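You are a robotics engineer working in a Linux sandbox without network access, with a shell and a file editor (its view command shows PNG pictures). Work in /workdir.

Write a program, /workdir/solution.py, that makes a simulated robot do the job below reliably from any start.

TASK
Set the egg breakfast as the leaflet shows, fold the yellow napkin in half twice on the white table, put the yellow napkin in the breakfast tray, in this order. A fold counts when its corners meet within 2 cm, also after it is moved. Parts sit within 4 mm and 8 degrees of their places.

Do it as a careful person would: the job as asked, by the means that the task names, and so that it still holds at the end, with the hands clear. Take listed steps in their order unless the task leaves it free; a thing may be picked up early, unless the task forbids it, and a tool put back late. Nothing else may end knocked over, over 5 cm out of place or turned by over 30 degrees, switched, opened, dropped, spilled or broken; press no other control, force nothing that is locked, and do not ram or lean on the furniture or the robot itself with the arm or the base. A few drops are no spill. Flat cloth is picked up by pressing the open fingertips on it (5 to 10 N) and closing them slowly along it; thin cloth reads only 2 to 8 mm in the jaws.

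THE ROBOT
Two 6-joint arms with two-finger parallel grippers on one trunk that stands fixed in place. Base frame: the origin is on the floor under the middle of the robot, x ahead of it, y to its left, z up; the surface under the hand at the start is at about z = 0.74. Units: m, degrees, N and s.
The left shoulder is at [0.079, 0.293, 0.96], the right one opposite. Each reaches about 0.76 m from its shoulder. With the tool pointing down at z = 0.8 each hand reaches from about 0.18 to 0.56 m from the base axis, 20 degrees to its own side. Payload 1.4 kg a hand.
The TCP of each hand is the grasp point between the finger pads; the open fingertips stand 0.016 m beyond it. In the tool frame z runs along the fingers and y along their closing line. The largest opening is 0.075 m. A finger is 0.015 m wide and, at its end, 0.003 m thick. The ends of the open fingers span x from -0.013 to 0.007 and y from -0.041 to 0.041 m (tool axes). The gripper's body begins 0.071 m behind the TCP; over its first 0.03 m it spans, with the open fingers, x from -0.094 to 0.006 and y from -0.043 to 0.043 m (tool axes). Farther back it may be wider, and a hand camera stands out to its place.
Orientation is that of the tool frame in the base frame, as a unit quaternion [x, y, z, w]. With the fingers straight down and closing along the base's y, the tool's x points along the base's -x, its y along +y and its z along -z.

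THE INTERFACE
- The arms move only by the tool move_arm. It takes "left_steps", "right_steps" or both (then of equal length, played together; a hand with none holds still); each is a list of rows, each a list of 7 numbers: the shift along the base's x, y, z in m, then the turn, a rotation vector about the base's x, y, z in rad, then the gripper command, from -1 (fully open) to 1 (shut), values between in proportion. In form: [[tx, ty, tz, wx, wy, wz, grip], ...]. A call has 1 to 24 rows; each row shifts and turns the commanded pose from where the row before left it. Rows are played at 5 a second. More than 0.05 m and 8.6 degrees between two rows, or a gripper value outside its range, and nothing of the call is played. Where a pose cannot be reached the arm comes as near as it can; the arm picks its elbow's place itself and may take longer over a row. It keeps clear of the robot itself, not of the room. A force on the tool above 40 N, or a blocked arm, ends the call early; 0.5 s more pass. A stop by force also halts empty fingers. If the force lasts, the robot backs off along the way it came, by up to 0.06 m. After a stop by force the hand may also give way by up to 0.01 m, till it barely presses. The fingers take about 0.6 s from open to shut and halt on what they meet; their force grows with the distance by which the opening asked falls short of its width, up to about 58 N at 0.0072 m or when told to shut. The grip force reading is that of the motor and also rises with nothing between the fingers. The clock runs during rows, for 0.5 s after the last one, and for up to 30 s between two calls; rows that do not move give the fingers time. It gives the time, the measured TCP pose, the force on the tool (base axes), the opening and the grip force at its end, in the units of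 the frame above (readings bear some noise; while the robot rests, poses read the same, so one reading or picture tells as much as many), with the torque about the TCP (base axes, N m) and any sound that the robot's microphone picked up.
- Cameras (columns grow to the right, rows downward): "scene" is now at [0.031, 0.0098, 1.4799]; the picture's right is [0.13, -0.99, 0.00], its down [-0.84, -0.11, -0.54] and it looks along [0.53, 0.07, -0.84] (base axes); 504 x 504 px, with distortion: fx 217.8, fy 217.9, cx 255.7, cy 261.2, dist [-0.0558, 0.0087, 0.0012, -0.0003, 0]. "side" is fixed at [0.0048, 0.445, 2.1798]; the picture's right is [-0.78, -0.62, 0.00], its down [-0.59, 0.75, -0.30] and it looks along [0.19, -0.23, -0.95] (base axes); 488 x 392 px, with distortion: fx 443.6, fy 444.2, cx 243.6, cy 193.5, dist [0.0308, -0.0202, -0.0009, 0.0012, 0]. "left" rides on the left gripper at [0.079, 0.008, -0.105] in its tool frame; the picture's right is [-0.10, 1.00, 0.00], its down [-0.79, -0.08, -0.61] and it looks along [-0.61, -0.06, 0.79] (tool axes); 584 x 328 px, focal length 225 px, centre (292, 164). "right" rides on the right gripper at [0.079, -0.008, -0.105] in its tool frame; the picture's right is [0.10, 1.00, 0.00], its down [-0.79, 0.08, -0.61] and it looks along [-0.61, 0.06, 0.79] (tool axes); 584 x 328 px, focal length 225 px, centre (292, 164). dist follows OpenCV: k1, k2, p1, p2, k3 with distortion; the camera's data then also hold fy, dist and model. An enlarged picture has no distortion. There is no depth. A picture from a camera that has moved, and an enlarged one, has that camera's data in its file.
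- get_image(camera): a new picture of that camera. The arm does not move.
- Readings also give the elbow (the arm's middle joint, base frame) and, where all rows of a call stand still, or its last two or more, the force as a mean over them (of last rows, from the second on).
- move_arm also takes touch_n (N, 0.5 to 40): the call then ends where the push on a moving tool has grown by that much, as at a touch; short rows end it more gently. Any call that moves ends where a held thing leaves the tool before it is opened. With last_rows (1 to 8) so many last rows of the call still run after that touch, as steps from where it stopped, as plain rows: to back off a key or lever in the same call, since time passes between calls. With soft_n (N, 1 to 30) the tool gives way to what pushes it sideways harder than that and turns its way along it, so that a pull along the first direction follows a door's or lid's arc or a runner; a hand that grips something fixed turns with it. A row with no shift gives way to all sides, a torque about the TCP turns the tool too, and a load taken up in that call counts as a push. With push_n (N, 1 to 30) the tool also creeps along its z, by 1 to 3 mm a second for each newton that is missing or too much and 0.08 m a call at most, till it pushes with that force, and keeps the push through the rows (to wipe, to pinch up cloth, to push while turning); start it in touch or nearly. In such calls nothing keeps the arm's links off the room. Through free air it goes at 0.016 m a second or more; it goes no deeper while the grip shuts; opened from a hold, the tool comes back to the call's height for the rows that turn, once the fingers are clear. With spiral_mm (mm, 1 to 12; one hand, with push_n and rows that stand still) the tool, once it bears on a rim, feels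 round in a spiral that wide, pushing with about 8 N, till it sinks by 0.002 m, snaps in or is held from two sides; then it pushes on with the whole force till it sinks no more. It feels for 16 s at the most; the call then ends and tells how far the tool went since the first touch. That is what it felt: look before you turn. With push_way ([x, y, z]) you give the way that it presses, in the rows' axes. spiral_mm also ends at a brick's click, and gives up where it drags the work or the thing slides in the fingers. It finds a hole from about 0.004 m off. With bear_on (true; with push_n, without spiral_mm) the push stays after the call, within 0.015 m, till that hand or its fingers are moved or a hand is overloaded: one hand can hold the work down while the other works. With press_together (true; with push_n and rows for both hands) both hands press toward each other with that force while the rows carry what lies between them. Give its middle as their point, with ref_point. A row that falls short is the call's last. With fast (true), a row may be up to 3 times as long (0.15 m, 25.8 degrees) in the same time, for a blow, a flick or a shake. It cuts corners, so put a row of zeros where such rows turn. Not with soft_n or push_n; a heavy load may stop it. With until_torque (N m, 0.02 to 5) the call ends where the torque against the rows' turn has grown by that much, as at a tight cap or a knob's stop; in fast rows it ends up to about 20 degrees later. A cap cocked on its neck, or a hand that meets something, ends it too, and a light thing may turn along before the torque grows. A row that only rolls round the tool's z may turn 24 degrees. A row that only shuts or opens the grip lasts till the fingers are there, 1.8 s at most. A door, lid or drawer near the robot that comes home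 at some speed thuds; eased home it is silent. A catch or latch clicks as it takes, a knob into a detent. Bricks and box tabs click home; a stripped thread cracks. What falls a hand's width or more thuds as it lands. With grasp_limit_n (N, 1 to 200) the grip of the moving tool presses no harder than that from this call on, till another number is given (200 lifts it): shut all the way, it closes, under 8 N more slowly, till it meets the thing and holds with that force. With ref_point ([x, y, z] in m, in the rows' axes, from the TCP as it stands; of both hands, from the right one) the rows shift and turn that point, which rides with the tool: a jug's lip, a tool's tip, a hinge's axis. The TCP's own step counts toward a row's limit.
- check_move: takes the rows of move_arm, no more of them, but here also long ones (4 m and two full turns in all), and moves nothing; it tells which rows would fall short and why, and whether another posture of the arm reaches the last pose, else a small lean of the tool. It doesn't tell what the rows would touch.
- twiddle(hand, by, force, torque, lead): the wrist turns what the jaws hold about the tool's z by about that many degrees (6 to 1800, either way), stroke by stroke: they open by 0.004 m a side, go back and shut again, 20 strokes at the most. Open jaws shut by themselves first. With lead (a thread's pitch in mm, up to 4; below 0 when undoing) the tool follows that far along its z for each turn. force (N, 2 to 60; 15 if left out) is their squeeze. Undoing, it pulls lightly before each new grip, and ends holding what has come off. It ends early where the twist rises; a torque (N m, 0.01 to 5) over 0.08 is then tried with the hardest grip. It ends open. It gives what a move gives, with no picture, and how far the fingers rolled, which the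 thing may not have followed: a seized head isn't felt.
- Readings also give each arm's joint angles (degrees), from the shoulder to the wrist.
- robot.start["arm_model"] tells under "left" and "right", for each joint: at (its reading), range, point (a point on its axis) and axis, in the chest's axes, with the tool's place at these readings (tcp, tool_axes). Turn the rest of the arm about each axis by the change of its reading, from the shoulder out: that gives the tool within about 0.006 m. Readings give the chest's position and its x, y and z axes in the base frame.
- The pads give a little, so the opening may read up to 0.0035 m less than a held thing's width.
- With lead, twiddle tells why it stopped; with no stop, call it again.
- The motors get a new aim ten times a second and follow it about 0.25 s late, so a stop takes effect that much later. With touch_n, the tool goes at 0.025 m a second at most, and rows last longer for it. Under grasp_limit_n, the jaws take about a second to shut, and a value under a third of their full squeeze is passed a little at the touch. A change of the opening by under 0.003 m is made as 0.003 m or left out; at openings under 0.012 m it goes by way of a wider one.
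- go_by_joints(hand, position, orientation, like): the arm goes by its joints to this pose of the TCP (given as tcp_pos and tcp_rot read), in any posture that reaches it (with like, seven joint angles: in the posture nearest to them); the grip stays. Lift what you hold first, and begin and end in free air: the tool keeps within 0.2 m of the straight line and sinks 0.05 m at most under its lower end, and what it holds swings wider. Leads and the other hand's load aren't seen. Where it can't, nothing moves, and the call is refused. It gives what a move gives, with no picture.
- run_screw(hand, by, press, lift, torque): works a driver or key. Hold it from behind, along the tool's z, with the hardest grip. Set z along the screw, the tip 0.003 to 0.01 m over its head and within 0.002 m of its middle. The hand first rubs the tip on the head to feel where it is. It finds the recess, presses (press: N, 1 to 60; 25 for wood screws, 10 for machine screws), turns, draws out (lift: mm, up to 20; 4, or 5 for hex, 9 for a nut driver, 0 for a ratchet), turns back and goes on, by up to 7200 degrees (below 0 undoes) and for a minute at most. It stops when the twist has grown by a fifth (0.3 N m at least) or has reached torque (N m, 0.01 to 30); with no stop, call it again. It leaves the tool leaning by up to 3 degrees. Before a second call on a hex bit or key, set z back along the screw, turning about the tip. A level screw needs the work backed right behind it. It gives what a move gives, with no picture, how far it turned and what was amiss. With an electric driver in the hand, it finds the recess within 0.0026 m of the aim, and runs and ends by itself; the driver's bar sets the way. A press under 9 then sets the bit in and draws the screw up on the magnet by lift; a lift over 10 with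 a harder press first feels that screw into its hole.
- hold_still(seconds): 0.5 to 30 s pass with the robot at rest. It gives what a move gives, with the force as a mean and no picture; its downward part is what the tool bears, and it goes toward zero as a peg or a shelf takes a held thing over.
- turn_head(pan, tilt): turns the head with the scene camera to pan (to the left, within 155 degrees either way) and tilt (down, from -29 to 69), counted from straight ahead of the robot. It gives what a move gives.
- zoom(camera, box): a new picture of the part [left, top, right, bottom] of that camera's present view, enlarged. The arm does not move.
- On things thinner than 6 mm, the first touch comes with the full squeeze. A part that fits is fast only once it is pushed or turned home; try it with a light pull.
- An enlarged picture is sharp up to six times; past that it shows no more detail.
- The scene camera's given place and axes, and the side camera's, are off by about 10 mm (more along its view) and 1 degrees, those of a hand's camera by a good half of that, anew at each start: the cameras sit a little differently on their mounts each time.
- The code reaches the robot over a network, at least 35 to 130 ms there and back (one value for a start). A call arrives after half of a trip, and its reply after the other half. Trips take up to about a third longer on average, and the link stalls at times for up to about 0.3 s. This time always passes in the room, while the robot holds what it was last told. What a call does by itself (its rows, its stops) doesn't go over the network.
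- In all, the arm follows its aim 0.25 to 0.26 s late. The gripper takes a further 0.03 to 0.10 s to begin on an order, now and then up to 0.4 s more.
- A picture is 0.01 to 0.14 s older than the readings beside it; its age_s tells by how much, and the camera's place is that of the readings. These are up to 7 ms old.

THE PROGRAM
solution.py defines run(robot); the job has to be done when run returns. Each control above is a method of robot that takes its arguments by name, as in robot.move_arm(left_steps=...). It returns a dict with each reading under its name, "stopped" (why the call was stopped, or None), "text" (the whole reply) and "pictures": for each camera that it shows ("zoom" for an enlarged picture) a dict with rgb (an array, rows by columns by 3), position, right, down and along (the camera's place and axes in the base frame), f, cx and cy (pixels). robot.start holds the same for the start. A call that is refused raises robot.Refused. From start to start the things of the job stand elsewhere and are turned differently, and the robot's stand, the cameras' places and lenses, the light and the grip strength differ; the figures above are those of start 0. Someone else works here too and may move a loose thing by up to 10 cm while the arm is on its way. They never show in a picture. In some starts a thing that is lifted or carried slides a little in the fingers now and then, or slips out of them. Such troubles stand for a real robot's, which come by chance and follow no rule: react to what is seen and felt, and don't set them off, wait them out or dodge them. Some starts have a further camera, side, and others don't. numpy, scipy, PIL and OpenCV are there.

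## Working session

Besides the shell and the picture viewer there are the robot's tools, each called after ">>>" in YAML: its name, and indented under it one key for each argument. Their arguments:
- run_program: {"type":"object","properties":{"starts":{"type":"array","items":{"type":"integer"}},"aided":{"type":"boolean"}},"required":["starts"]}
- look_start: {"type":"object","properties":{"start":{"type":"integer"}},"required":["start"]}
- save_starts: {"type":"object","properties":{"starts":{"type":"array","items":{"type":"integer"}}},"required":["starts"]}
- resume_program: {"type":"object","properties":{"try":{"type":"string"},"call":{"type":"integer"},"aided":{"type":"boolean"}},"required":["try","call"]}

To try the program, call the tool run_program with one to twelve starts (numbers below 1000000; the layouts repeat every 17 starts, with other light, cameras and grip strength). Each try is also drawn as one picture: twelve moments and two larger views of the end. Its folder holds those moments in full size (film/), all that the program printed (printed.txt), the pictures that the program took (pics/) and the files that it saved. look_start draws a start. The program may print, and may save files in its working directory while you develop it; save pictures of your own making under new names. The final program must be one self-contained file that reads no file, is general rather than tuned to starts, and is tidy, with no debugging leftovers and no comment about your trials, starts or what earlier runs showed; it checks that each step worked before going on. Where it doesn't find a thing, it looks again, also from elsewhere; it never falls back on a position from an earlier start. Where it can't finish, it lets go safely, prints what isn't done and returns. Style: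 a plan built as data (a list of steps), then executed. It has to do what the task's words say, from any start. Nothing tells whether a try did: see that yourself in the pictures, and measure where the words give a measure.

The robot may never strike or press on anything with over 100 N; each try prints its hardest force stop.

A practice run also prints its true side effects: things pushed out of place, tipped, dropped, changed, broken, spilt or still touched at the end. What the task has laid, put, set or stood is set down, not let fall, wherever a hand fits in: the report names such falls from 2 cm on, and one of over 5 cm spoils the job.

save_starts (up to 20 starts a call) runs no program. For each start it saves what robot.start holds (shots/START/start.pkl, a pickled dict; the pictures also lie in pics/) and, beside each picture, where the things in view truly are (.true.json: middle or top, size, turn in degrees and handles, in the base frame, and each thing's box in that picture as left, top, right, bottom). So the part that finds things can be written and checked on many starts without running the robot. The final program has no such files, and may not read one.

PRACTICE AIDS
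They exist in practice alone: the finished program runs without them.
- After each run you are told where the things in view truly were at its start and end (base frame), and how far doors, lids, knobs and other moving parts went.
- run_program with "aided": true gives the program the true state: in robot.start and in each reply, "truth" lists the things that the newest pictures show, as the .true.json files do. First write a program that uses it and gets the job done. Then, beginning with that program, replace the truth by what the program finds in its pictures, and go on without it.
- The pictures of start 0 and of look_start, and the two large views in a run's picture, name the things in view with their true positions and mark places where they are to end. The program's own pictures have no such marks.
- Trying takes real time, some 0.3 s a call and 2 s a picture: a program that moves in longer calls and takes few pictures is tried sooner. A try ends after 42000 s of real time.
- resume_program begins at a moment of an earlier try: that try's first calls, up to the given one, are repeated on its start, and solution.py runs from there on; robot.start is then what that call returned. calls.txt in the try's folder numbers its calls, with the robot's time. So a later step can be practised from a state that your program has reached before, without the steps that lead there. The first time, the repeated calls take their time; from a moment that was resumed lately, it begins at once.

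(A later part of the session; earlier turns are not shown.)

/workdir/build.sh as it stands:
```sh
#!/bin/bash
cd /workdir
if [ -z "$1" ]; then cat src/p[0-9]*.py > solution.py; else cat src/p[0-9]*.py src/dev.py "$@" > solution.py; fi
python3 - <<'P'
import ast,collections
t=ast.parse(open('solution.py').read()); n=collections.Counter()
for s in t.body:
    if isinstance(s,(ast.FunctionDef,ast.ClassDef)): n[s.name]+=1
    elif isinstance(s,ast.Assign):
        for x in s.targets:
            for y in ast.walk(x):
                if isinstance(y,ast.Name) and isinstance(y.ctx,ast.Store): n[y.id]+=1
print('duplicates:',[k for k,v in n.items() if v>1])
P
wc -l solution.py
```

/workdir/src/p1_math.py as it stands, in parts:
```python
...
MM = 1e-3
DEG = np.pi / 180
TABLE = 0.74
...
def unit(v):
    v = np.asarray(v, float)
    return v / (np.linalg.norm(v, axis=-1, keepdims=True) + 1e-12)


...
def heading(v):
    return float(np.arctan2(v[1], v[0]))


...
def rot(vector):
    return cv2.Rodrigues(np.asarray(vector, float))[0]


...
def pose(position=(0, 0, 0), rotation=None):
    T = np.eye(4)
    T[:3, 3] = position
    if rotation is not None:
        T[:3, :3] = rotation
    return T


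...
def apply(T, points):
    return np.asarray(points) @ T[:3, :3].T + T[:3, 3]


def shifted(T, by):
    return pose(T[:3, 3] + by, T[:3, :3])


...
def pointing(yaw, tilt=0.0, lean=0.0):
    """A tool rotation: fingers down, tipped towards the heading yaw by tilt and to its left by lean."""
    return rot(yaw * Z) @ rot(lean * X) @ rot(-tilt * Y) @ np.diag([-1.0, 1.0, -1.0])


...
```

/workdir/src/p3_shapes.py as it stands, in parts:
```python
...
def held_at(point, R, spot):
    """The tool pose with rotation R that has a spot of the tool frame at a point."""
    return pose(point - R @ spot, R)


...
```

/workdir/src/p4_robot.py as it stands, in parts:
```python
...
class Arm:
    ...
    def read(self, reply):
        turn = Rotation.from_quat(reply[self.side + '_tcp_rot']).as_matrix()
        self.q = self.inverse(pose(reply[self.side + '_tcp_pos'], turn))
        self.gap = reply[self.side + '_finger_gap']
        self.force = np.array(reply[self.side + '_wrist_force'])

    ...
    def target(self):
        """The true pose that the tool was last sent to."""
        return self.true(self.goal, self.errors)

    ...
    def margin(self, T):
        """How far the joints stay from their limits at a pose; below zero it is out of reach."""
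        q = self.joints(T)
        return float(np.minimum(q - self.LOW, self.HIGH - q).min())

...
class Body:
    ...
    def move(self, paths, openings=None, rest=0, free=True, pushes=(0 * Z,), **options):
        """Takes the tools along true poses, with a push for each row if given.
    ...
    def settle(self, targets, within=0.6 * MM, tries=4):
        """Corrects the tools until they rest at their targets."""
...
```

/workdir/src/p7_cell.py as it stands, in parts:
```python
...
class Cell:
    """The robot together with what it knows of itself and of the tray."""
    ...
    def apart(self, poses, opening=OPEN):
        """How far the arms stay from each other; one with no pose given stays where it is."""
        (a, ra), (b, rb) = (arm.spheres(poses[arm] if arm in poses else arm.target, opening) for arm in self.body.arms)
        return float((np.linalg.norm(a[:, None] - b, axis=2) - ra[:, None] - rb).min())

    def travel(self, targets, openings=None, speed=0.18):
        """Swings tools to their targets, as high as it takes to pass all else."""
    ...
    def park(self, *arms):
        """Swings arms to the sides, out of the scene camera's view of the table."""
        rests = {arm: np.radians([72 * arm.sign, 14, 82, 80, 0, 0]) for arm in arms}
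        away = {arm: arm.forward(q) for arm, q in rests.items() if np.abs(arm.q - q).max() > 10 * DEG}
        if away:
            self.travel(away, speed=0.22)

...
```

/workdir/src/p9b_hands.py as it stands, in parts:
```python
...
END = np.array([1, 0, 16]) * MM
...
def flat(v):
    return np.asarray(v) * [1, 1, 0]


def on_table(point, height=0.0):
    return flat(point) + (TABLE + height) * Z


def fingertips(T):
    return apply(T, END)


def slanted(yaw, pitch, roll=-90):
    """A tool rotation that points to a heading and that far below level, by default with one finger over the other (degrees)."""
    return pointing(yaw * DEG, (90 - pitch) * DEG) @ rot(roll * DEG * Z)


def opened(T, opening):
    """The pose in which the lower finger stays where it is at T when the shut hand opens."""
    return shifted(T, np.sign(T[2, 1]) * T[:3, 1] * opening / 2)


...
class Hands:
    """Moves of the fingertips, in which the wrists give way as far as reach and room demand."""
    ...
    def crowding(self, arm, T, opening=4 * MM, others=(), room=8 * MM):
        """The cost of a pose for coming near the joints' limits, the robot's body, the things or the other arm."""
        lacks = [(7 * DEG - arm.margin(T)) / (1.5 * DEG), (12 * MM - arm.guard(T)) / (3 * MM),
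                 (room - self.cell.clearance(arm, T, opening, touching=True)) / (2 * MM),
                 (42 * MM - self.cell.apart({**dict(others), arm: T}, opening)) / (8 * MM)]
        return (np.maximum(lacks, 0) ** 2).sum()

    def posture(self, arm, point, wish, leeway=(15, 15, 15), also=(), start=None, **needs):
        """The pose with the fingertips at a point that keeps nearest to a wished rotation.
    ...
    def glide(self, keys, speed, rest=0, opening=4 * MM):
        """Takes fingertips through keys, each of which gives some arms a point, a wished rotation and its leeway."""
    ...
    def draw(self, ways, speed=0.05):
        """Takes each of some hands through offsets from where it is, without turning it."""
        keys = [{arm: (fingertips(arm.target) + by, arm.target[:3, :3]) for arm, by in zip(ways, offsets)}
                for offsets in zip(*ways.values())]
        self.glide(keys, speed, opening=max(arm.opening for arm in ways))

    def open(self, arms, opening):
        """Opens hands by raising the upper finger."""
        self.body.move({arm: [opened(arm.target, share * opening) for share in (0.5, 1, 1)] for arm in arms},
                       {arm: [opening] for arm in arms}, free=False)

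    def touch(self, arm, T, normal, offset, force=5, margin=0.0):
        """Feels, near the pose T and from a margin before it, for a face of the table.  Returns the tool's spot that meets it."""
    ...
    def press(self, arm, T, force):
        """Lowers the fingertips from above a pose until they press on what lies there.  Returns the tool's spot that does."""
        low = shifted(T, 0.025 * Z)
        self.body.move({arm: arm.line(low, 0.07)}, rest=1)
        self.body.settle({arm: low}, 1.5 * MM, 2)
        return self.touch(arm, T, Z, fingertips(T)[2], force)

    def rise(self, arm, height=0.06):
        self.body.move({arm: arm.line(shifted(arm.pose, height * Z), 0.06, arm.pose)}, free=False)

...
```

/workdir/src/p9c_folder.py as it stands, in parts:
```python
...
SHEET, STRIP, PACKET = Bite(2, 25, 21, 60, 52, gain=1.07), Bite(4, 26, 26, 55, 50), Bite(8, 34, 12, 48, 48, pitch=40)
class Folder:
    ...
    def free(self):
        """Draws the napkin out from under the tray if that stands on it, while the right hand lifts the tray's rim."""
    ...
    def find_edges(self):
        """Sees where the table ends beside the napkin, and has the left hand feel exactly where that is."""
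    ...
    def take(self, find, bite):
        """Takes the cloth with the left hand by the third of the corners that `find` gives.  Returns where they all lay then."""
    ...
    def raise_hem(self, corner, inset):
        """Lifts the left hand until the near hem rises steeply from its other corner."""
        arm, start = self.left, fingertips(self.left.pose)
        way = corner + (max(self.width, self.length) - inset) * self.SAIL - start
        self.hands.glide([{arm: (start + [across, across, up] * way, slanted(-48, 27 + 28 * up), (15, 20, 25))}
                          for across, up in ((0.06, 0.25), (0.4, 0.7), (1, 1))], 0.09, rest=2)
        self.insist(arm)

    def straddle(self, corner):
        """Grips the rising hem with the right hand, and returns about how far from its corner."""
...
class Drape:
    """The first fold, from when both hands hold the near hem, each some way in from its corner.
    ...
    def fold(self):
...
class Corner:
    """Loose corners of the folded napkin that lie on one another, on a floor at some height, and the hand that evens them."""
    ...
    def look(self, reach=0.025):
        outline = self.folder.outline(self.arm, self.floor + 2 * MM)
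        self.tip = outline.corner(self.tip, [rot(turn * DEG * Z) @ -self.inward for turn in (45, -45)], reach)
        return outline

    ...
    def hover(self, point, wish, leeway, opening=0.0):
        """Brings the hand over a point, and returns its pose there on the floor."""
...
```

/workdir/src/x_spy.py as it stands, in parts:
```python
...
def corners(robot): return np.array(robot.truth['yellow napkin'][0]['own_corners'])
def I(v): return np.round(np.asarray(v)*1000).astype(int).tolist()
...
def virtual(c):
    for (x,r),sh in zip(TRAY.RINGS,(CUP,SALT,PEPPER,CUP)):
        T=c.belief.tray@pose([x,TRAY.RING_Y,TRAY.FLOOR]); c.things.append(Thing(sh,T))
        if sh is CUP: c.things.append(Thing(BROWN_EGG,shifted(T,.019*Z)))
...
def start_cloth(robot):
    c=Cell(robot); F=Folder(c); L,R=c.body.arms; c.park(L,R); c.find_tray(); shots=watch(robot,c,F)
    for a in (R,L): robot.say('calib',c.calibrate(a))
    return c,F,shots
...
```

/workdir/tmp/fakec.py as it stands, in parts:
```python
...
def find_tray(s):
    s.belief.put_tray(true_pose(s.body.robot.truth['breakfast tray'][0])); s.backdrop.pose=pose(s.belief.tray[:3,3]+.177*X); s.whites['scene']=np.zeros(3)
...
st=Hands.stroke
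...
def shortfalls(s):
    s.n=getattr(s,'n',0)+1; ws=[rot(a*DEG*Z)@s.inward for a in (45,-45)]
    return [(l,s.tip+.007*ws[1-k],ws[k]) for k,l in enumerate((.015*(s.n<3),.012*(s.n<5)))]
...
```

```bash
cd /workdir; cat src/e30.py; sed -n 60,100p src/x_spy.py; grep -n "def move" -A48 src/p4*.py; grep -n "def settle" -A16 src/p4*.py;  grep -n "def play" -A25 src/p4*.py; cat tmp/fakec.py | head -70
```

```text
@recorded
def run(robot):
    c,F,shots=start_cloth(robot); watch_tidy(robot,c,F); cloth(robot,c,F,shots)
    after(F,'find_edges',lambda who,r:robot.say('edges',I(c.near-robot.truth['white table'][0]['top'][0]+.35),I(c.left-robot.truth['white table'][0]['top'][1]-.708),flush()))
    for n in ('present','take','bring','free','turn_packet'): after(F,n,lambda *a:None)
    see=Drape.see0=getattr(Drape,'see0',Drape.see_inset)
    def see_inset(s,arm): see(s,arm); robot.say('insets',I(list(s.insets.values())),'tail',I(s.tails[L]),'skew',round(s.skew))
    Drape.see_inset=see_inset
    hem=Drape.hem0=getattr(Drape,'hem0',Drape.see_hem)
    def see_hem(s): hem(s); robot.say('hem err',*map(near,s.corners.values()))
    Drape.see_hem=see_hem
    mv=c.body.move
    def move(paths,*a,**k):
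        r=mv(paths,*a,**k)
        for arm,p in paths.items():
            e=arm.pose[:3,3]-p[-1][:3,3]
            if norm(e)>12*MM and 'pushes' not in k and sys._getframe(1).f_code.co_name not in ('travel','stroke'): robot.say('  off',sys._getframe(1).f_code.co_name,arm.side,I(e))
        return r
    c.body.move=move; return shots
def start_cloth(robot):
    c=Cell(robot); F=Folder(c); L,R=c.body.arms; c.park(L,R); c.find_tray(); shots=watch(robot,c,F)
    for a in (R,L): robot.say('calib',c.calibrate(a))
    return c,F,shots
def cloth(robot,c,F,shots):
    F.free(); virtual(c); F.find_edges(); F.fold_once(); c.park(*c.body.arms); shots('FOLD 1'); F.fold_again(); c.park(*c.body.arms); shots('FOLD 2'); F.put_in_tray()
    try: F.check_tray()
    finally: shots('IN tray'); robot.say('bed',I(apply(inv(c.belief.tray),corners(robot))-TRAY.BED))
235:    def move(self, paths, openings=None, rest=0, free=True, pushes=(0 * Z,), **options):
236-        """Takes the tools along true poses, with a push for each row if given.
237-
238-        Only a move through free air teaches the joints' lags.
239-        """
240-        before = {arm: arm.q for arm in paths}
241-        for arm, path in paths.items():
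242-            if arm.margin(path[-1]) < -1.5 * DEG:
243-                raise Trouble(f'the {arm.side} arm cannot reach there')
244-        aims = {arm: [arm.aim_at(T, pushes[min(k, len(pushes) - 1)]) for k, T in enumerate(path + path[-1:] * rest)]
245-                for arm, path in paths.items()}
246-        reply = self.play(aims, openings, **options)
247-        if reply['stopped'] and free:
248-            raise Trouble('a move was stopped: ' + str(reply['stopped']))
249-        if reply['left_over']:
250-            done = max(map(len, aims.values())) - reply['left_over']
251-            paths, openings = ({arm: beyond(rows, done) for arm, rows in plan.items()} for plan in (paths, openings or {}))
252-            return self.move(paths, openings, min(rest, reply['left_over'] - 1), free, beyond(pushes, done), **options)
253-        for arm in paths:
254-            if free:
255-                arm.learn(before[arm])
256-        return reply
257-
258-    def settle(self, targets, within=0.6 * MM, tries=4):
259-        """Corrects the tools until they rest at their targets."""
260-        for _ in range(tries):
261-            off = {arm: T for arm, T in targets.items() if norm(arm.pose[:3, 3] - T[:3, 3]) > within}
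262-            if not off:
263-                break
264-            for arm in off:
265-                arm.goal = arm.q
266-            self.move({arm: [T] for arm, T in off.items()}, rest=1)
267-
268-    def adjust(self, arm, T, speed=0.05, **options):
269-        """Takes a tool from where it has come to rest to a pose nearby."""
270-        arm.goal = arm.q
271-        return self.move({arm: arm.line(T, speed)}, rest=1, **options)
272-
273-    def grip(self, arm, opening, rows=1, **options):
274-        """Changes the opening evenly over so many rows."""
275-        openings = np.linspace(min(arm.opening, OPEN), opening, rows + 1)[1:]
276-        return self.play({arm: [arm.aim] * rows}, {arm: openings}, **options)
277-
278-    def picture(self, camera, box=None):
279-        """The camera's whole picture, or an enlarged part of it."""
280-        if box is None:
281-            return Picture(self.robot.get_image(camera=camera)['pictures'][camera])
282-        return Picture(self.robot.zoom(camera=camera, box=[int(round(v)) for v in box])['pictures']['zoom'])
283-
258:    def settle(self, targets, within=0.6 * MM, tries=4):
259-        """Corrects the tools until they rest at their targets."""
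260-        for _ in range(tries):
261-            off = {arm: T for arm, T in targets.items() if norm(arm.pose[:3, 3] - T[:3, 3]) > within}
262-            if not off:
263-                break
264-            for arm in off:
265-                arm.goal = arm.q
266-            self.move({arm: [T] for arm, T in off.items()}, rest=1)
267-
268-    def adjust(self, arm, T, speed=0.05, **options):
269-        """Takes a tool from where it has come to rest to a pose nearby."""
270-        arm.goal = arm.q
271-        return self.move({arm: arm.line(T, speed)}, rest=1, **options)
272-
273-    def grip(self, arm, opening, rows=1, **options):
274-        """Changes the opening evenly over so many rows."""
205:    def play(self, aims, openings=None, **options):
206-        """Commands the aims, a list of poses for each arm, row by row.
207-
208-        Returns the last reply, which tells as `left_over` how many aims were cut off by one that fell short.
209-        """
210-        rows, left_over, length = {arm: [] for arm in aims}, [], max(map(len, aims.values()))
211-        for k in range(length):
212-            steps = {}
213-            for arm, path in aims.items():
214-                aim = path[min(k, len(path) - 1)]
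215-                steps[arm], arm.aim = motion(aim @ inv(arm.aim), arm.aim[:3, 3]), aim
216-                if openings and arm in openings:
217-                    arm.opening = openings[arm][min(k, len(openings[arm]) - 1)]
218-            parts = 1 + int(max(max(norm(s[:3]) / 0.049, norm(s[3:]) / (8.4 * DEG)) for s in steps.values()))
219-            for arm, step in steps.items():
220-                rows[arm] += [[*(step / parts).tolist(), grip_command(arm.opening)]] * parts
221-            left_over += [length - 1 - k] * parts
222-        size = int(np.ceil(len(left_over) / np.ceil(len(left_over) / 24)))
223-        for k in range(0, len(left_over), size):
224-            reply = self.call('move_arm', **{arm.side + '_steps': r[k:k + size] for arm, r in rows.items()}, **options)
225-            short = re.search(r'out of reach[^\n]*?row (\d+)', reply['text'])
226-            if reply['stopped'] or short:
227-                break
228-        if reply['stopped'] or short:
229-            for arm in aims:
230-                arm.lose_track()
# dry run of the cloth code: ideal kinematics, a rigid napkin
import sys,os,re
src=open('tmp/fakep.py').read().replace("src/x_parts.py').read());","src/x_parts.py').read()); exec(open('src/x_spy.py').read()); exec(open('src/x_tidy.py').read());")
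exec(src[:src.index('for i in map(int')])
WIDTH[0]=.002
def find_tray(s):
    s.belief.put_tray(true_pose(s.body.robot.truth['breakfast tray'][0])); s.backdrop.pose=pose(s.belief.tray[:3,3]+.177*X); s.whites['scene']=np.zeros(3)
Cell.find_tray=find_tray; Cell.calibrate=lambda *a:3
def setK(s,K): s.body.robot.truth['yellow napkin'][0]['own_corners']=np.array(K).tolist()
class O: picture=None
Folder.survey=lambda s,h=0,yaw=0:(s.cell.park(*s.body.arms),(O,s.Q.copy()))[1]
Folder.corner=lambda s,arm,near,*a:s.Q[3] if near[2]<1 and norm(s.Q[3]-near)<.05 and sys._getframe(2).f_code.co_name in('fold_once','straddle') else near
jut=Folder.jutting
def jutting(s,near,along,bite):
    try: jut(s,near,along,bite)
    except Trouble as e:
        if 'seen' not in str(e): raise
    return s.Q[2].copy()
def outline(*a): raise Trouble('not seen')
Folder.jutting=jutting; Folder.outline=outline; Folder.check_tray=lambda s:None
def table_edge(p,w,start,way,along): top=ROBOT[0].truth['white table'][0]['top']; return top[1]+.708 if way[1] else .35-top[0]
ROBOT=[0]; init=Folder.__init__
def __init__(s,c): init(s,c); s.Q=on_table(corners(c.body.robot)); s.hands.F=s; ROBOT[0]=c.body.robot
Folder.__init__=__init__
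Hands.touch=lambda s,arm,T,n,o,*a:(s.body.move({arm:arm.line(against(T,arm.opening,n,o))}),leading(arm.pose,arm.opening,n))[1]
Belief.feel=lambda *a:None
st=Hands.stroke
def stroke(s,arm,keys,force):
    opening=len(keys)==7 and norm(s.F.Q[1]-s.F.Q[2])<.3; r=st(s,arm,keys,force); Q=s.F.Q; P=np.array([fingertips(T) for T in through({arm:keys},.03)[arm]]); p=fingertips(keys[0])
    w=swerve(complex_of(p-Q.mean(0)),complex_of(P.T))*(norm(Q[1]-Q[2])>.3)+(sum(rotvec(b@inv(a))[2] for a,b in zip(keys,keys[1:])) if opening else 0)
    s.F.Q=(Q-p)@rot(w*Z).T+P[-1]; setK(s,s.F.Q); return r
Hands.stroke=stroke
rel=Drape.release
def release(s):
    rel(s); a,b=(s.corners[k] for k in s.arms); s.folder.Q=np.array([b+.175*s.ahead,a+.175*s.ahead,a,b])
Drape.release=release
pk=Folder.packet
def packet(s):
    Q=s.Q
    if norm(Q[2]-Q[3])>.3: s.Q=np.array([(Q[0]+Q[1])/2,(Q[2]+Q[3])/2,Q[3],Q[0]])
    return pk(s)
Folder.packet=packet
Corner.look=lambda s,*a:None
def shortfalls(s):
    s.n=getattr(s,'n',0)+1; ws=[rot(a*DEG*Z)@s.inward for a in (45,-45)]
    return [(l,s.tip+.007*ws[1-k],ws[k]) for k,l in enumerate((.015*(s.n<3),.012*(s.n<5)))]
Corner.shortfalls=shortfalls
Thing0=Thing
for i in map(int,sys.argv[2:]):
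    t=time.time(); f=Fake(i); os.chdir('tmp'); run(f); os.chdir('..'); L=open('tmp/log.txt').read().split('\n')
    print('==',i,round(time.time()-t),'s'); print('\n'.join(l[:200] for l in L if not re.search(r'\]     [a-zA-Z]|survey|corner|calib|sight|felt',l) or os.environ.get('ALL')))
```

```bash
cd /workdir && cat > src/e31.py <<'E'
def rel_side(s):
    arm=s.arms[1]; H=s.hands; H.open([arm],10*MM); back=-unit(flat(arm.target[:3,2])); out=-s.left
    room=np.clip((s.corners[arm][1]-s.folder.tray_side+.018)/.04,.5,1)
    H.draw({arm:[.011*back+.021*room*out+.003*Z,.025*back+.037*room*out+.009*Z,.045*back+.042*room*out+.022*Z,.05*back+.042*room*out+.06*Z]})
def rel_pin(s):
    arm=s.arms[1]; H=s.hands; tip=fingertips(arm.target)
    H.glide([{arm:(on_table(tip,h),rot(s.yaw*Z)@rot(p*DEG*Y)@slanted(s.skew,0),(8,3,15))} for h,p in ((.015,64),(.014,97))],.09,rest=1)
    T=arm.target; H.body.settle({arm:T},1.5*MM,2); H.touch(arm,T,Z,TABLE+3*MM,4); s.say('pinned',I(fingertips(arm.pose)-tip),'pitch',round(np.degrees(np.arctan2(-arm.pose[2,2],arm.pose[0,2]))))
    openings=np.linspace(0,.048,7)[1:]; T=arm.target; p0=apply(arm.pose,[0,0,.016])
    H.body.move({arm:[opened(T,o) for o in openings]},{arm:openings},rest=2,free=False,pushes=[-4*Z])
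    s.say('opened slip',I(apply(opened(arm.pose,-arm.gap),[0,0,.016])-p0),I(corners(H.body.robot)[[0,3]]-TABLE*Z)); s.folder.belief.look(arm); H.rise(arm)
@recorded
def run(robot):
    c,F,shots=start_cloth(robot); L,R=c.body.arms; F.free(); virtual(c); F.find_edges(); st={}
    corner,other=F.take(F.bring,SHEET)[2:]; other=F.corner(None,other,(-X,-Y),.08)
    along,hold=unit(corner-other),flat(fingertips(L.pose)-corner); inset,tail=-hold@along,hold@np.cross(along,Z)
    first_=int(corners(robot)[0,0]*1e3)%2; Drape.say=staticmethod(robot.say)
    for k in range(4):
        name,f=(('side',rel_side),('pin',rel_pin))[(k+first_)%2]
        def release(s):
            robot.say('HELD',k,name,I(corners(robot)-TABLE*Z),I(fingertips(R.pose)-TABLE*Z),I(s.corners[R]-TABLE*Z)); f(s); robot.say('FREE',k,name,I(corners(robot)-TABLE*Z))
            C=Corner(F,s.corners[R],unit(s.ahead+s.left)); C.arm=R; st['tip']=C.tip
            try:
                C.hover(C.tip+.03*C.inward,pointing(heading(C.tip-R.base)),(12,12,60)); C.look(.045); st['tip']=C.tip
                robot.say('SEEN',k,I([x[0] for x in C.shortfalls()]),I(C.tip-s.corners[R]),I(corners(robot)-TABLE*Z))
            except Trouble as e: robot.say('UNSEEN',e)
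            c.park(R); shots('done %d'%k)
        Drape.release=release
        F.raise_hem(other,inset); insets={L:inset,R:F.straddle(other)}; Drape(F,insets,tail).fold(); other=st['tip']
E
python3 - <<'E'
s=open('/workdir/tmp/fakec.py').read()
print('ok')
E
cd /workdir; ALL=1 python3 tmp/fakec.py src/e31.py 0 5 13 2>&1 | grep -E "==|J[0-9]|TROUBLE|ENDED|Error|pinned|opened|UNSEEN|off|line" | cut -c1-170 | head -60
```

```text
ok
== 0 48 s
[169 t=238 r=48] pinned [0, 0, -11] pitch 66
[169 t=238 r=48] ENDED the right arm cannot reach there
== 5 27 s
[157 t=212 r=27] pinned [0, 0, -12] pitch 88
[157 t=212 r=27] ENDED the right arm cannot reach there
== 13 16 s
[93 t=132 r=16] pinned [0, 0, -11] pitch 85
[93 t=132 r=16] ENDED the right arm cannot reach there
```

```bash
cd /workdir && cat > src/e32.py <<'E'
@recorded
def run(robot):
    c=Cell(robot); L,R=c.body.arms
    for pt in ([.39,.05,.745],[.39,.11,.745],[.39,0,.745]):
        for yaw in (-20,-10,0,10,20,30,45):
            robot.say(pt,yaw,[round(R.margin(held_at(np.array(pt),rot(yaw*DEG*Z)@rot(p*DEG*Y)@slanted(0,0),END))/DEG) for p in (31,45,60,75,90,97)])
E
ALL=1 python3 tmp/fakec.py src/e32.py 5 2>&1 | cut -c1-100
```

```text
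== 5 0 s
[0 t=0 r=0] [0.39, 0.05, 0.745] -20 [27, 41, 40, 31, 15, -6]
[0 t=0 r=0] [0.39, 0.05, 0.745] -10 [30, 43, 51, 38, 18, -16]
[0 t=0 r=0] [0.39, 0.05, 0.745] 0 [34, 47, 61, 43, 22, -13]
[0 t=0 r=0] [0.39, 0.05, 0.745] 10 [41, 52, 64, 48, 24, -1]
[0 t=0 r=0] [0.39, 0.05, 0.745] 20 [43, 52, 59, 53, 26, 6]
[0 t=0 r=0] [0.39, 0.05, 0.745] 30 [32, 45, 48, 48, 28, 10]
[0 t=0 r=0] [0.39, 0.05, 0.745] 45 [22, 32, 33, 33, 31, 15]
[0 t=0 r=0] [0.39, 0.11, 0.745] -20 [-28, -23, -29, -40, -53, -59]
[0 t=0 r=0] [0.39, 0.11, 0.745] -10 [29, 30, 20, -24, -51, -59]
[0 t=0 r=0] [0.39, 0.11, 0.745] 0 [33, 46, 36, 12, -48, -60]
[0 t=0 r=0] [0.39, 0.11, 0.745] 10 [39, 50, 48, 25, -44, -59]
[0 t=0 r=0] [0.39, 0.11, 0.745] 20 [47, 56, 57, 34, -39, -57]
[0 t=0 r=0] [0.39, 0.11, 0.745] 30 [44, 50, 52, 41, -32, -55]
[0 t=0 r=0] [0.39, 0.11, 0.745] 45 [33, 35, 37, 37, 0, -49]
[0 t=0 r=0] [0.39, 0, 0.745] -20 [28, 42, 52, 43, 31, 24]
[0 t=0 r=0] [0.39, 0, 0.745] -10 [31, 44, 59, 48, 32, 23]
[0 t=0 r=0] [0.39, 0, 0.745] 0 [36, 48, 62, 52, 33, 22]
[0 t=0 r=0] [0.39, 0, 0.745] 10 [41, 47, 58, 57, 34, 22]
[0 t=0 r=0] [0.39, 0, 0.745] 20 [32, 40, 52, 55, 36, 23]
[0 t=0 r=0] [0.39, 0, 0.745] 30 [22, 34, 44, 44, 37, 24]
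[0 t=0 r=0] [0.39, 0, 0.745] 45 [14, 28, 28, 28, 28, 26]
```

```bash
cd /workdir && grep -n "def apart" -A10 src/p7*.py; grep -n "def travel" -A32 src/p7*.py; grep -n "def pointing" -A6 src/p*.py; cat > src/e32.py <<'E'
@recorded
def run(robot):
    c=Cell(robot); L,R=c.body.arms; c.find_tray(); H=Hands(c); c.left=.45
    for y in (.05,.12):
        TR=held_at(np.array([.39,y,.755]),rot(31*DEG*Y)@slanted(-3,0),END)
        for d in ([.05,0],[.07,0],[.09,0]):
            for yaw,pitch in ((-30,90),(-45,60),(-70,55),(-90,55)):
                T=H.posture(L,np.array([.39+d[0],y+d[1],.744]),slanted(yaw,pitch,0),(20,20,40),[.06*Z],others={R:TR})
                robot.say(y,d,yaw,pitch,'J',round(H.crowding(L,T,others={R:TR})),'apart',round(c.apart({L:T,R:TR},.004)*1e3),'z',T[:3,2].round(2),'x',T[:3,0].round(2))
E
ALL=1 python3 tmp/fakec.py src/e32.py 5 2>&1 | cut -c1-130
```

```text
53:    def apart(self, poses, opening=OPEN):
54-        """How far the arms stay from each other; one with no pose given stays where it is."""
55-        (a, ra), (b, rb) = (arm.spheres(poses[arm] if arm in poses else arm.target, opening) for arm in self.body.arms)
56-        return float((np.linalg.norm(a[:, None] - b, axis=2) - ra[:, None] - rb).min())
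57-
58-    def travel(self, targets, openings=None, speed=0.18):
59-        """Swings tools to their targets, as high as it takes to pass all else."""
60-        paths = {}
61-        for arm, T in targets.items():
62-            if arm.margin(T) < 0:
63-                raise Trouble(f'the {arm.side} arm cannot reach there')
58:    def travel(self, targets, openings=None, speed=0.18):
59-        """Swings tools to their targets, as high as it takes to pass all else."""
60-        paths = {}
61-        for arm, T in targets.items():
62-            if arm.margin(T) < 0:
63-                raise Trouble(f'the {arm.side} arm cannot reach there')
64-
65-            def room(P):
66-                return min(self.clearance(arm, P, OPEN), arm.guard(P), self.apart({arm: P}))
67-
68-            wanted = min(30 * MM, room(arm.target) - MM, room(T) - MM)
69-            options = [arm.sweep(T, speed, rise * DEG) for rise in (0, 6, 13, 22, 35)]
70-            paths[arm] = max(options, key=lambda path: min(wanted, *map(room, path)))
71-        return self.body.move(paths, openings and {arm: [opening] for arm, opening in openings.items()}, rest=1)
72-
73-    def park(self, *arms):
74-        """Swings arms to the sides, out of the scene camera's view of the table."""
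75-        rests = {arm: np.radians([72 * arm.sign, 14, 82, 80, 0, 0]) for arm in arms}
76-        away = {arm: arm.forward(q) for arm, q in rests.items() if np.abs(arm.q - q).max() > 10 * DEG}
77-        if away:
78-            self.travel(away, speed=0.22)
79-
80-    def find_tray(self):
81-        """Finds the tray anywhere on the table, with the head turned if need be."""
82-        belief = self.belief
83-        self.park(*self.body.arms)
84-        for pan in (None, 0, -25, 25):
85-            if pan is not None:
86-                self.body.turn_head(pan, 57)
87-            whole = belief.look(None, box(0.22, 0.72, -0.6, 0.45))
88-            self.whites['scene'], guess = whole.white(), tray_guess(whole)
89-            if guess is None:
90-                continue
src/p1_math.py:110:def pointing(yaw, tilt=0.0, lean=0.0):
src/p1_math.py-111-    """A tool rotation: fingers down, tipped towards the heading yaw by tilt and to its left by lean."""
src/p1_math.py-112-    return rot(yaw * Z) @ rot(lean * X) @ rot(-tilt * Y) @ np.diag([-1.0, 1.0, -1.0])
src/p1_math.py-113-
src/p1_math.py-114-
src/p1_math.py-115-def segment(a, b, n):
src/p1_math.py-116-    """Points along a straight edge, each with the step to the next."""
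== 5 8 s
[0 t=0 r=1] 0.05 [0.05, 0] -30 90 J 0 apart 40 z [-0.08 -0.02 -1.  ] x [-0.81  0.58  0.05]
[0 t=0 r=1] 0.05 [0.05, 0] -45 60 J 0 apart 37 z [ 0.06 -0.39 -0.92] x [-0.61  0.71 -0.35]
[0 t=0 r=2] 0.05 [0.05, 0] -70 55 J 0 apart 38 z [ 0.01 -0.56 -0.83] x [-0.3   0.79 -0.54]
[0 t=0 r=3] 0.05 [0.05, 0] -90 55 J 0 apart 40 z [-0.06 -0.59 -0.81] x [-0.    0.81 -0.59]
[0 t=0 r=3] 0.05 [0.07, 0] -30 90 J 0 apart 42 z [ 0.  0. -1.] x [-0.87  0.5   0.  ]
[0 t=0 r=3] 0.05 [0.07, 0] -45 60 J 0 apart 42 z [ 0.28 -0.36 -0.89] x [-0.44  0.78 -0.45]
[0 t=0 r=3] 0.05 [0.07, 0] -70 55 J 0 apart 44 z [ 0.2  -0.54 -0.82] x [-0.28  0.77 -0.57]
[0 t=0 r=3] 0.05 [0.07, 0] -90 55 J 0 apart 56 z [ 0.   -0.57 -0.82] x [-0.    0.82 -0.57]
[0 t=0 r=4] 0.05 [0.09, 0] -30 90 J 0 apart 52 z [ 0.05 -0.02 -1.  ] x [-0.87  0.48 -0.06]
[0 t=0 r=4] 0.05 [0.09, 0] -45 60 J 0 apart 42 z [ 0.32 -0.38 -0.87] x [-0.55  0.67 -0.5 ]
[0 t=0 r=4] 0.05 [0.09, 0] -70 55 J 0 apart 60 z [ 0.2  -0.54 -0.82] x [-0.28  0.77 -0.57]
[0 t=0 r=4] 0.05 [0.09, 0] -90 55 J 0 apart 74 z [ 0.   -0.57 -0.82] x [-0.    0.82 -0.57]
[0 t=0 r=5] 0.12 [0.05, 0] -30 90 J 0 apart 41 z [-0.11  0.03 -0.99] x [-0.86  0.49  0.11]
[0 t=0 r=6] 0.12 [0.05, 0] -45 60 J 0 apart 37 z [ 0.06 -0.39 -0.92] x [-0.61  0.71 -0.35]
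[0 t=0 r=6] 0.12 [0.05, 0] -70 55 J 0 apart 38 z [ 0.01 -0.56 -0.83] x [-0.3   0.79 -0.54]
[0 t=0 r=7] 0.12 [0.05, 0] -90 55 J 0 apart 40 z [-0.06 -0.59 -0.81] x [-0.    0.81 -0.59]
[0 t=0 r=7] 0.12 [0.07, 0] -30 90 J 0 apart 42 z [ 0.  0. -1.] x [-0.87  0.5   0.  ]
[0 t=0 r=7] 0.12 [0.07, 0] -45 60 J 0 apart 42 z [ 0.28 -0.36 -0.89] x [-0.44  0.78 -0.45]
[0 t=0 r=7] 0.12 [0.07, 0] -70 55 J 0 apart 44 z [ 0.2  -0.54 -0.82] x [-0.28  0.77 -0.57]
[0 t=0 r=7] 0.12 [0.07, 0] -90 55 J 0 apart 56 z [ 0.   -0.57 -0.82] x [-0.    0.82 -0.57]
[0 t=0 r=7] 0.12 [0.09, 0] -30 90 J 0 apart 61 z [ 0.  0. -1.] x [-0.87  0.5   0.  ]
[0 t=0 r=8] 0.12 [0.09, 0] -45 60 J 0 apart 42 z [ 0.32 -0.38 -0.87] x [-0.55  0.67 -0.5 ]
[0 t=0 r=8] 0.12 [0.09, 0] -70 55 J 0 apart 60 z [ 0.2  -0.54 -0.82] x [-0.28  0.77 -0.57]
[0 t=0 r=8] 0.12 [0.09, 0] -90 55 J 0 apart 74 z [ 0.   -0.57 -0.82] x [-0.    0.82 -0.57]
```

```bash
cd /workdir && python3 - <<'E'
s=open('src/e31.py').read()
a=s.index('def rel_pin'); b=s.index('@recorded')
s=s[:a]+'''def rel_steep(s):
    arm=s.arms[1]; H=s.hands; tip=fingertips(arm.target)
    H.glide([{arm:(on_table(tip,.008),rot(s.yaw*Z)@rot(60*DEG*Y)@slanted(s.skew,0),(8,3,15))}],.07,rest=1)
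    H.open([arm],18*MM); out=-unit(flat(arm.target[:3,2]))
    H.draw({arm:[.02*out+.002*Z,.04*out+.008*Z,.05*out+.02*Z,.052*out+.06*Z]})
def rel_pin(s):
    L,arm=s.arms; H=s.hands; c=s.folder.cell
    H.open([L],18*MM); out=-unit(flat(L.target[:3,2])); H.draw({L:[.034*out+.008*Z,.048*out+.016*Z,.052*out+.06*Z]})
    T=H.posture(L,on_table(fingertips(arm.target)+.06*s.ahead,4*MM),slanted(-85,55,0),(20,20,40),[.06*Z])
    c.travel({L:shifted(T,.06*Z)},{L:0}); H.press(L,T,5); s.say('pinned',I(fingertips(L.pose)-fingertips(T)),I(corners(H.body.robot)-TABLE*Z))
    H.open([arm],6*MM); back=-unit(flat(arm.target[:3,2])); out=-s.left
    room=np.clip((s.corners[arm][1]-s.folder.tray_side+.018)/.04,.5,1)
    H.draw({arm:[.014*back+.014*room*out+.002*Z,.03*back+.029*room*out+.008*Z,.048*back+.036*room*out+.02*Z,.052*back+.036*room*out+.06*Z]})
    s.say('before rise',I(corners(H.body.robot)-TABLE*Z)); H.rise(L); c.park(L)
'''+s[b:]
s=s.replace("name,f=(('side',rel_side),('pin',rel_pin))[(k+first_)%2]","name,f=(('side',rel_side),('steep',rel_steep))[(k+first_)%2] if k<3 else ('pin',rel_pin)")
s=s.replace("C.arm=R;","C.arm=R if k<3 else L;").replace("pointing(heading(C.tip-R.base)),(12,12,60))","pointing(heading(C.tip-C.arm.base),12*DEG*(k<3)),(15,20,60))").replace("            try:\n                C.hover","            if k==3: c.park(R)\n            try:\n                C.hover")
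s=s.replace("c.park(R); shots(","c.park(C.arm); shots(")
open('src/e31.py','w').write(s)
E
for l in 0 5 13 9; do (mkdir -p tmp/d$l; ALL=1 python3 tmp/fakec.py src/e31.py $l 2>&1 | grep -E "==|J[0-9]|TROUBLE|ENDED|Error|pinned|opened|UNSEEN|off|line" | cut -c1-130 | head -20); done
```

```text
== 0 92 s
[302 t=421 r=90] pinned [0, 0, 3] [[666, 171, 0], [694, 522, 0], [335, 548, 0], [307, 199, 0]]
== 5 49 s
[285 t=376 r=47] pinned [0, 0, 3] [[680, 79, 0], [691, 432, 0], [332, 441, 0], [320, 92, 0]]
== 13 57 s
[290 t=383 r=55] pinned [0, 0, 3] [[678, 76, 0], [693, 429, 0], [333, 441, 0], [318, 92, 0]]
== 9 51 s
[274 t=353 r=48] pinned [0, 0, 3] [[668, 46, 0], [722, 396, 0], [366, 447, 0], [312, 102, 0]]
```

```bash
cd /workdir && ./build.sh src/x_spy.py src/x_tidy.py src/e31.py
```

```text
duplicates: ['run']
3036 solution.py
```

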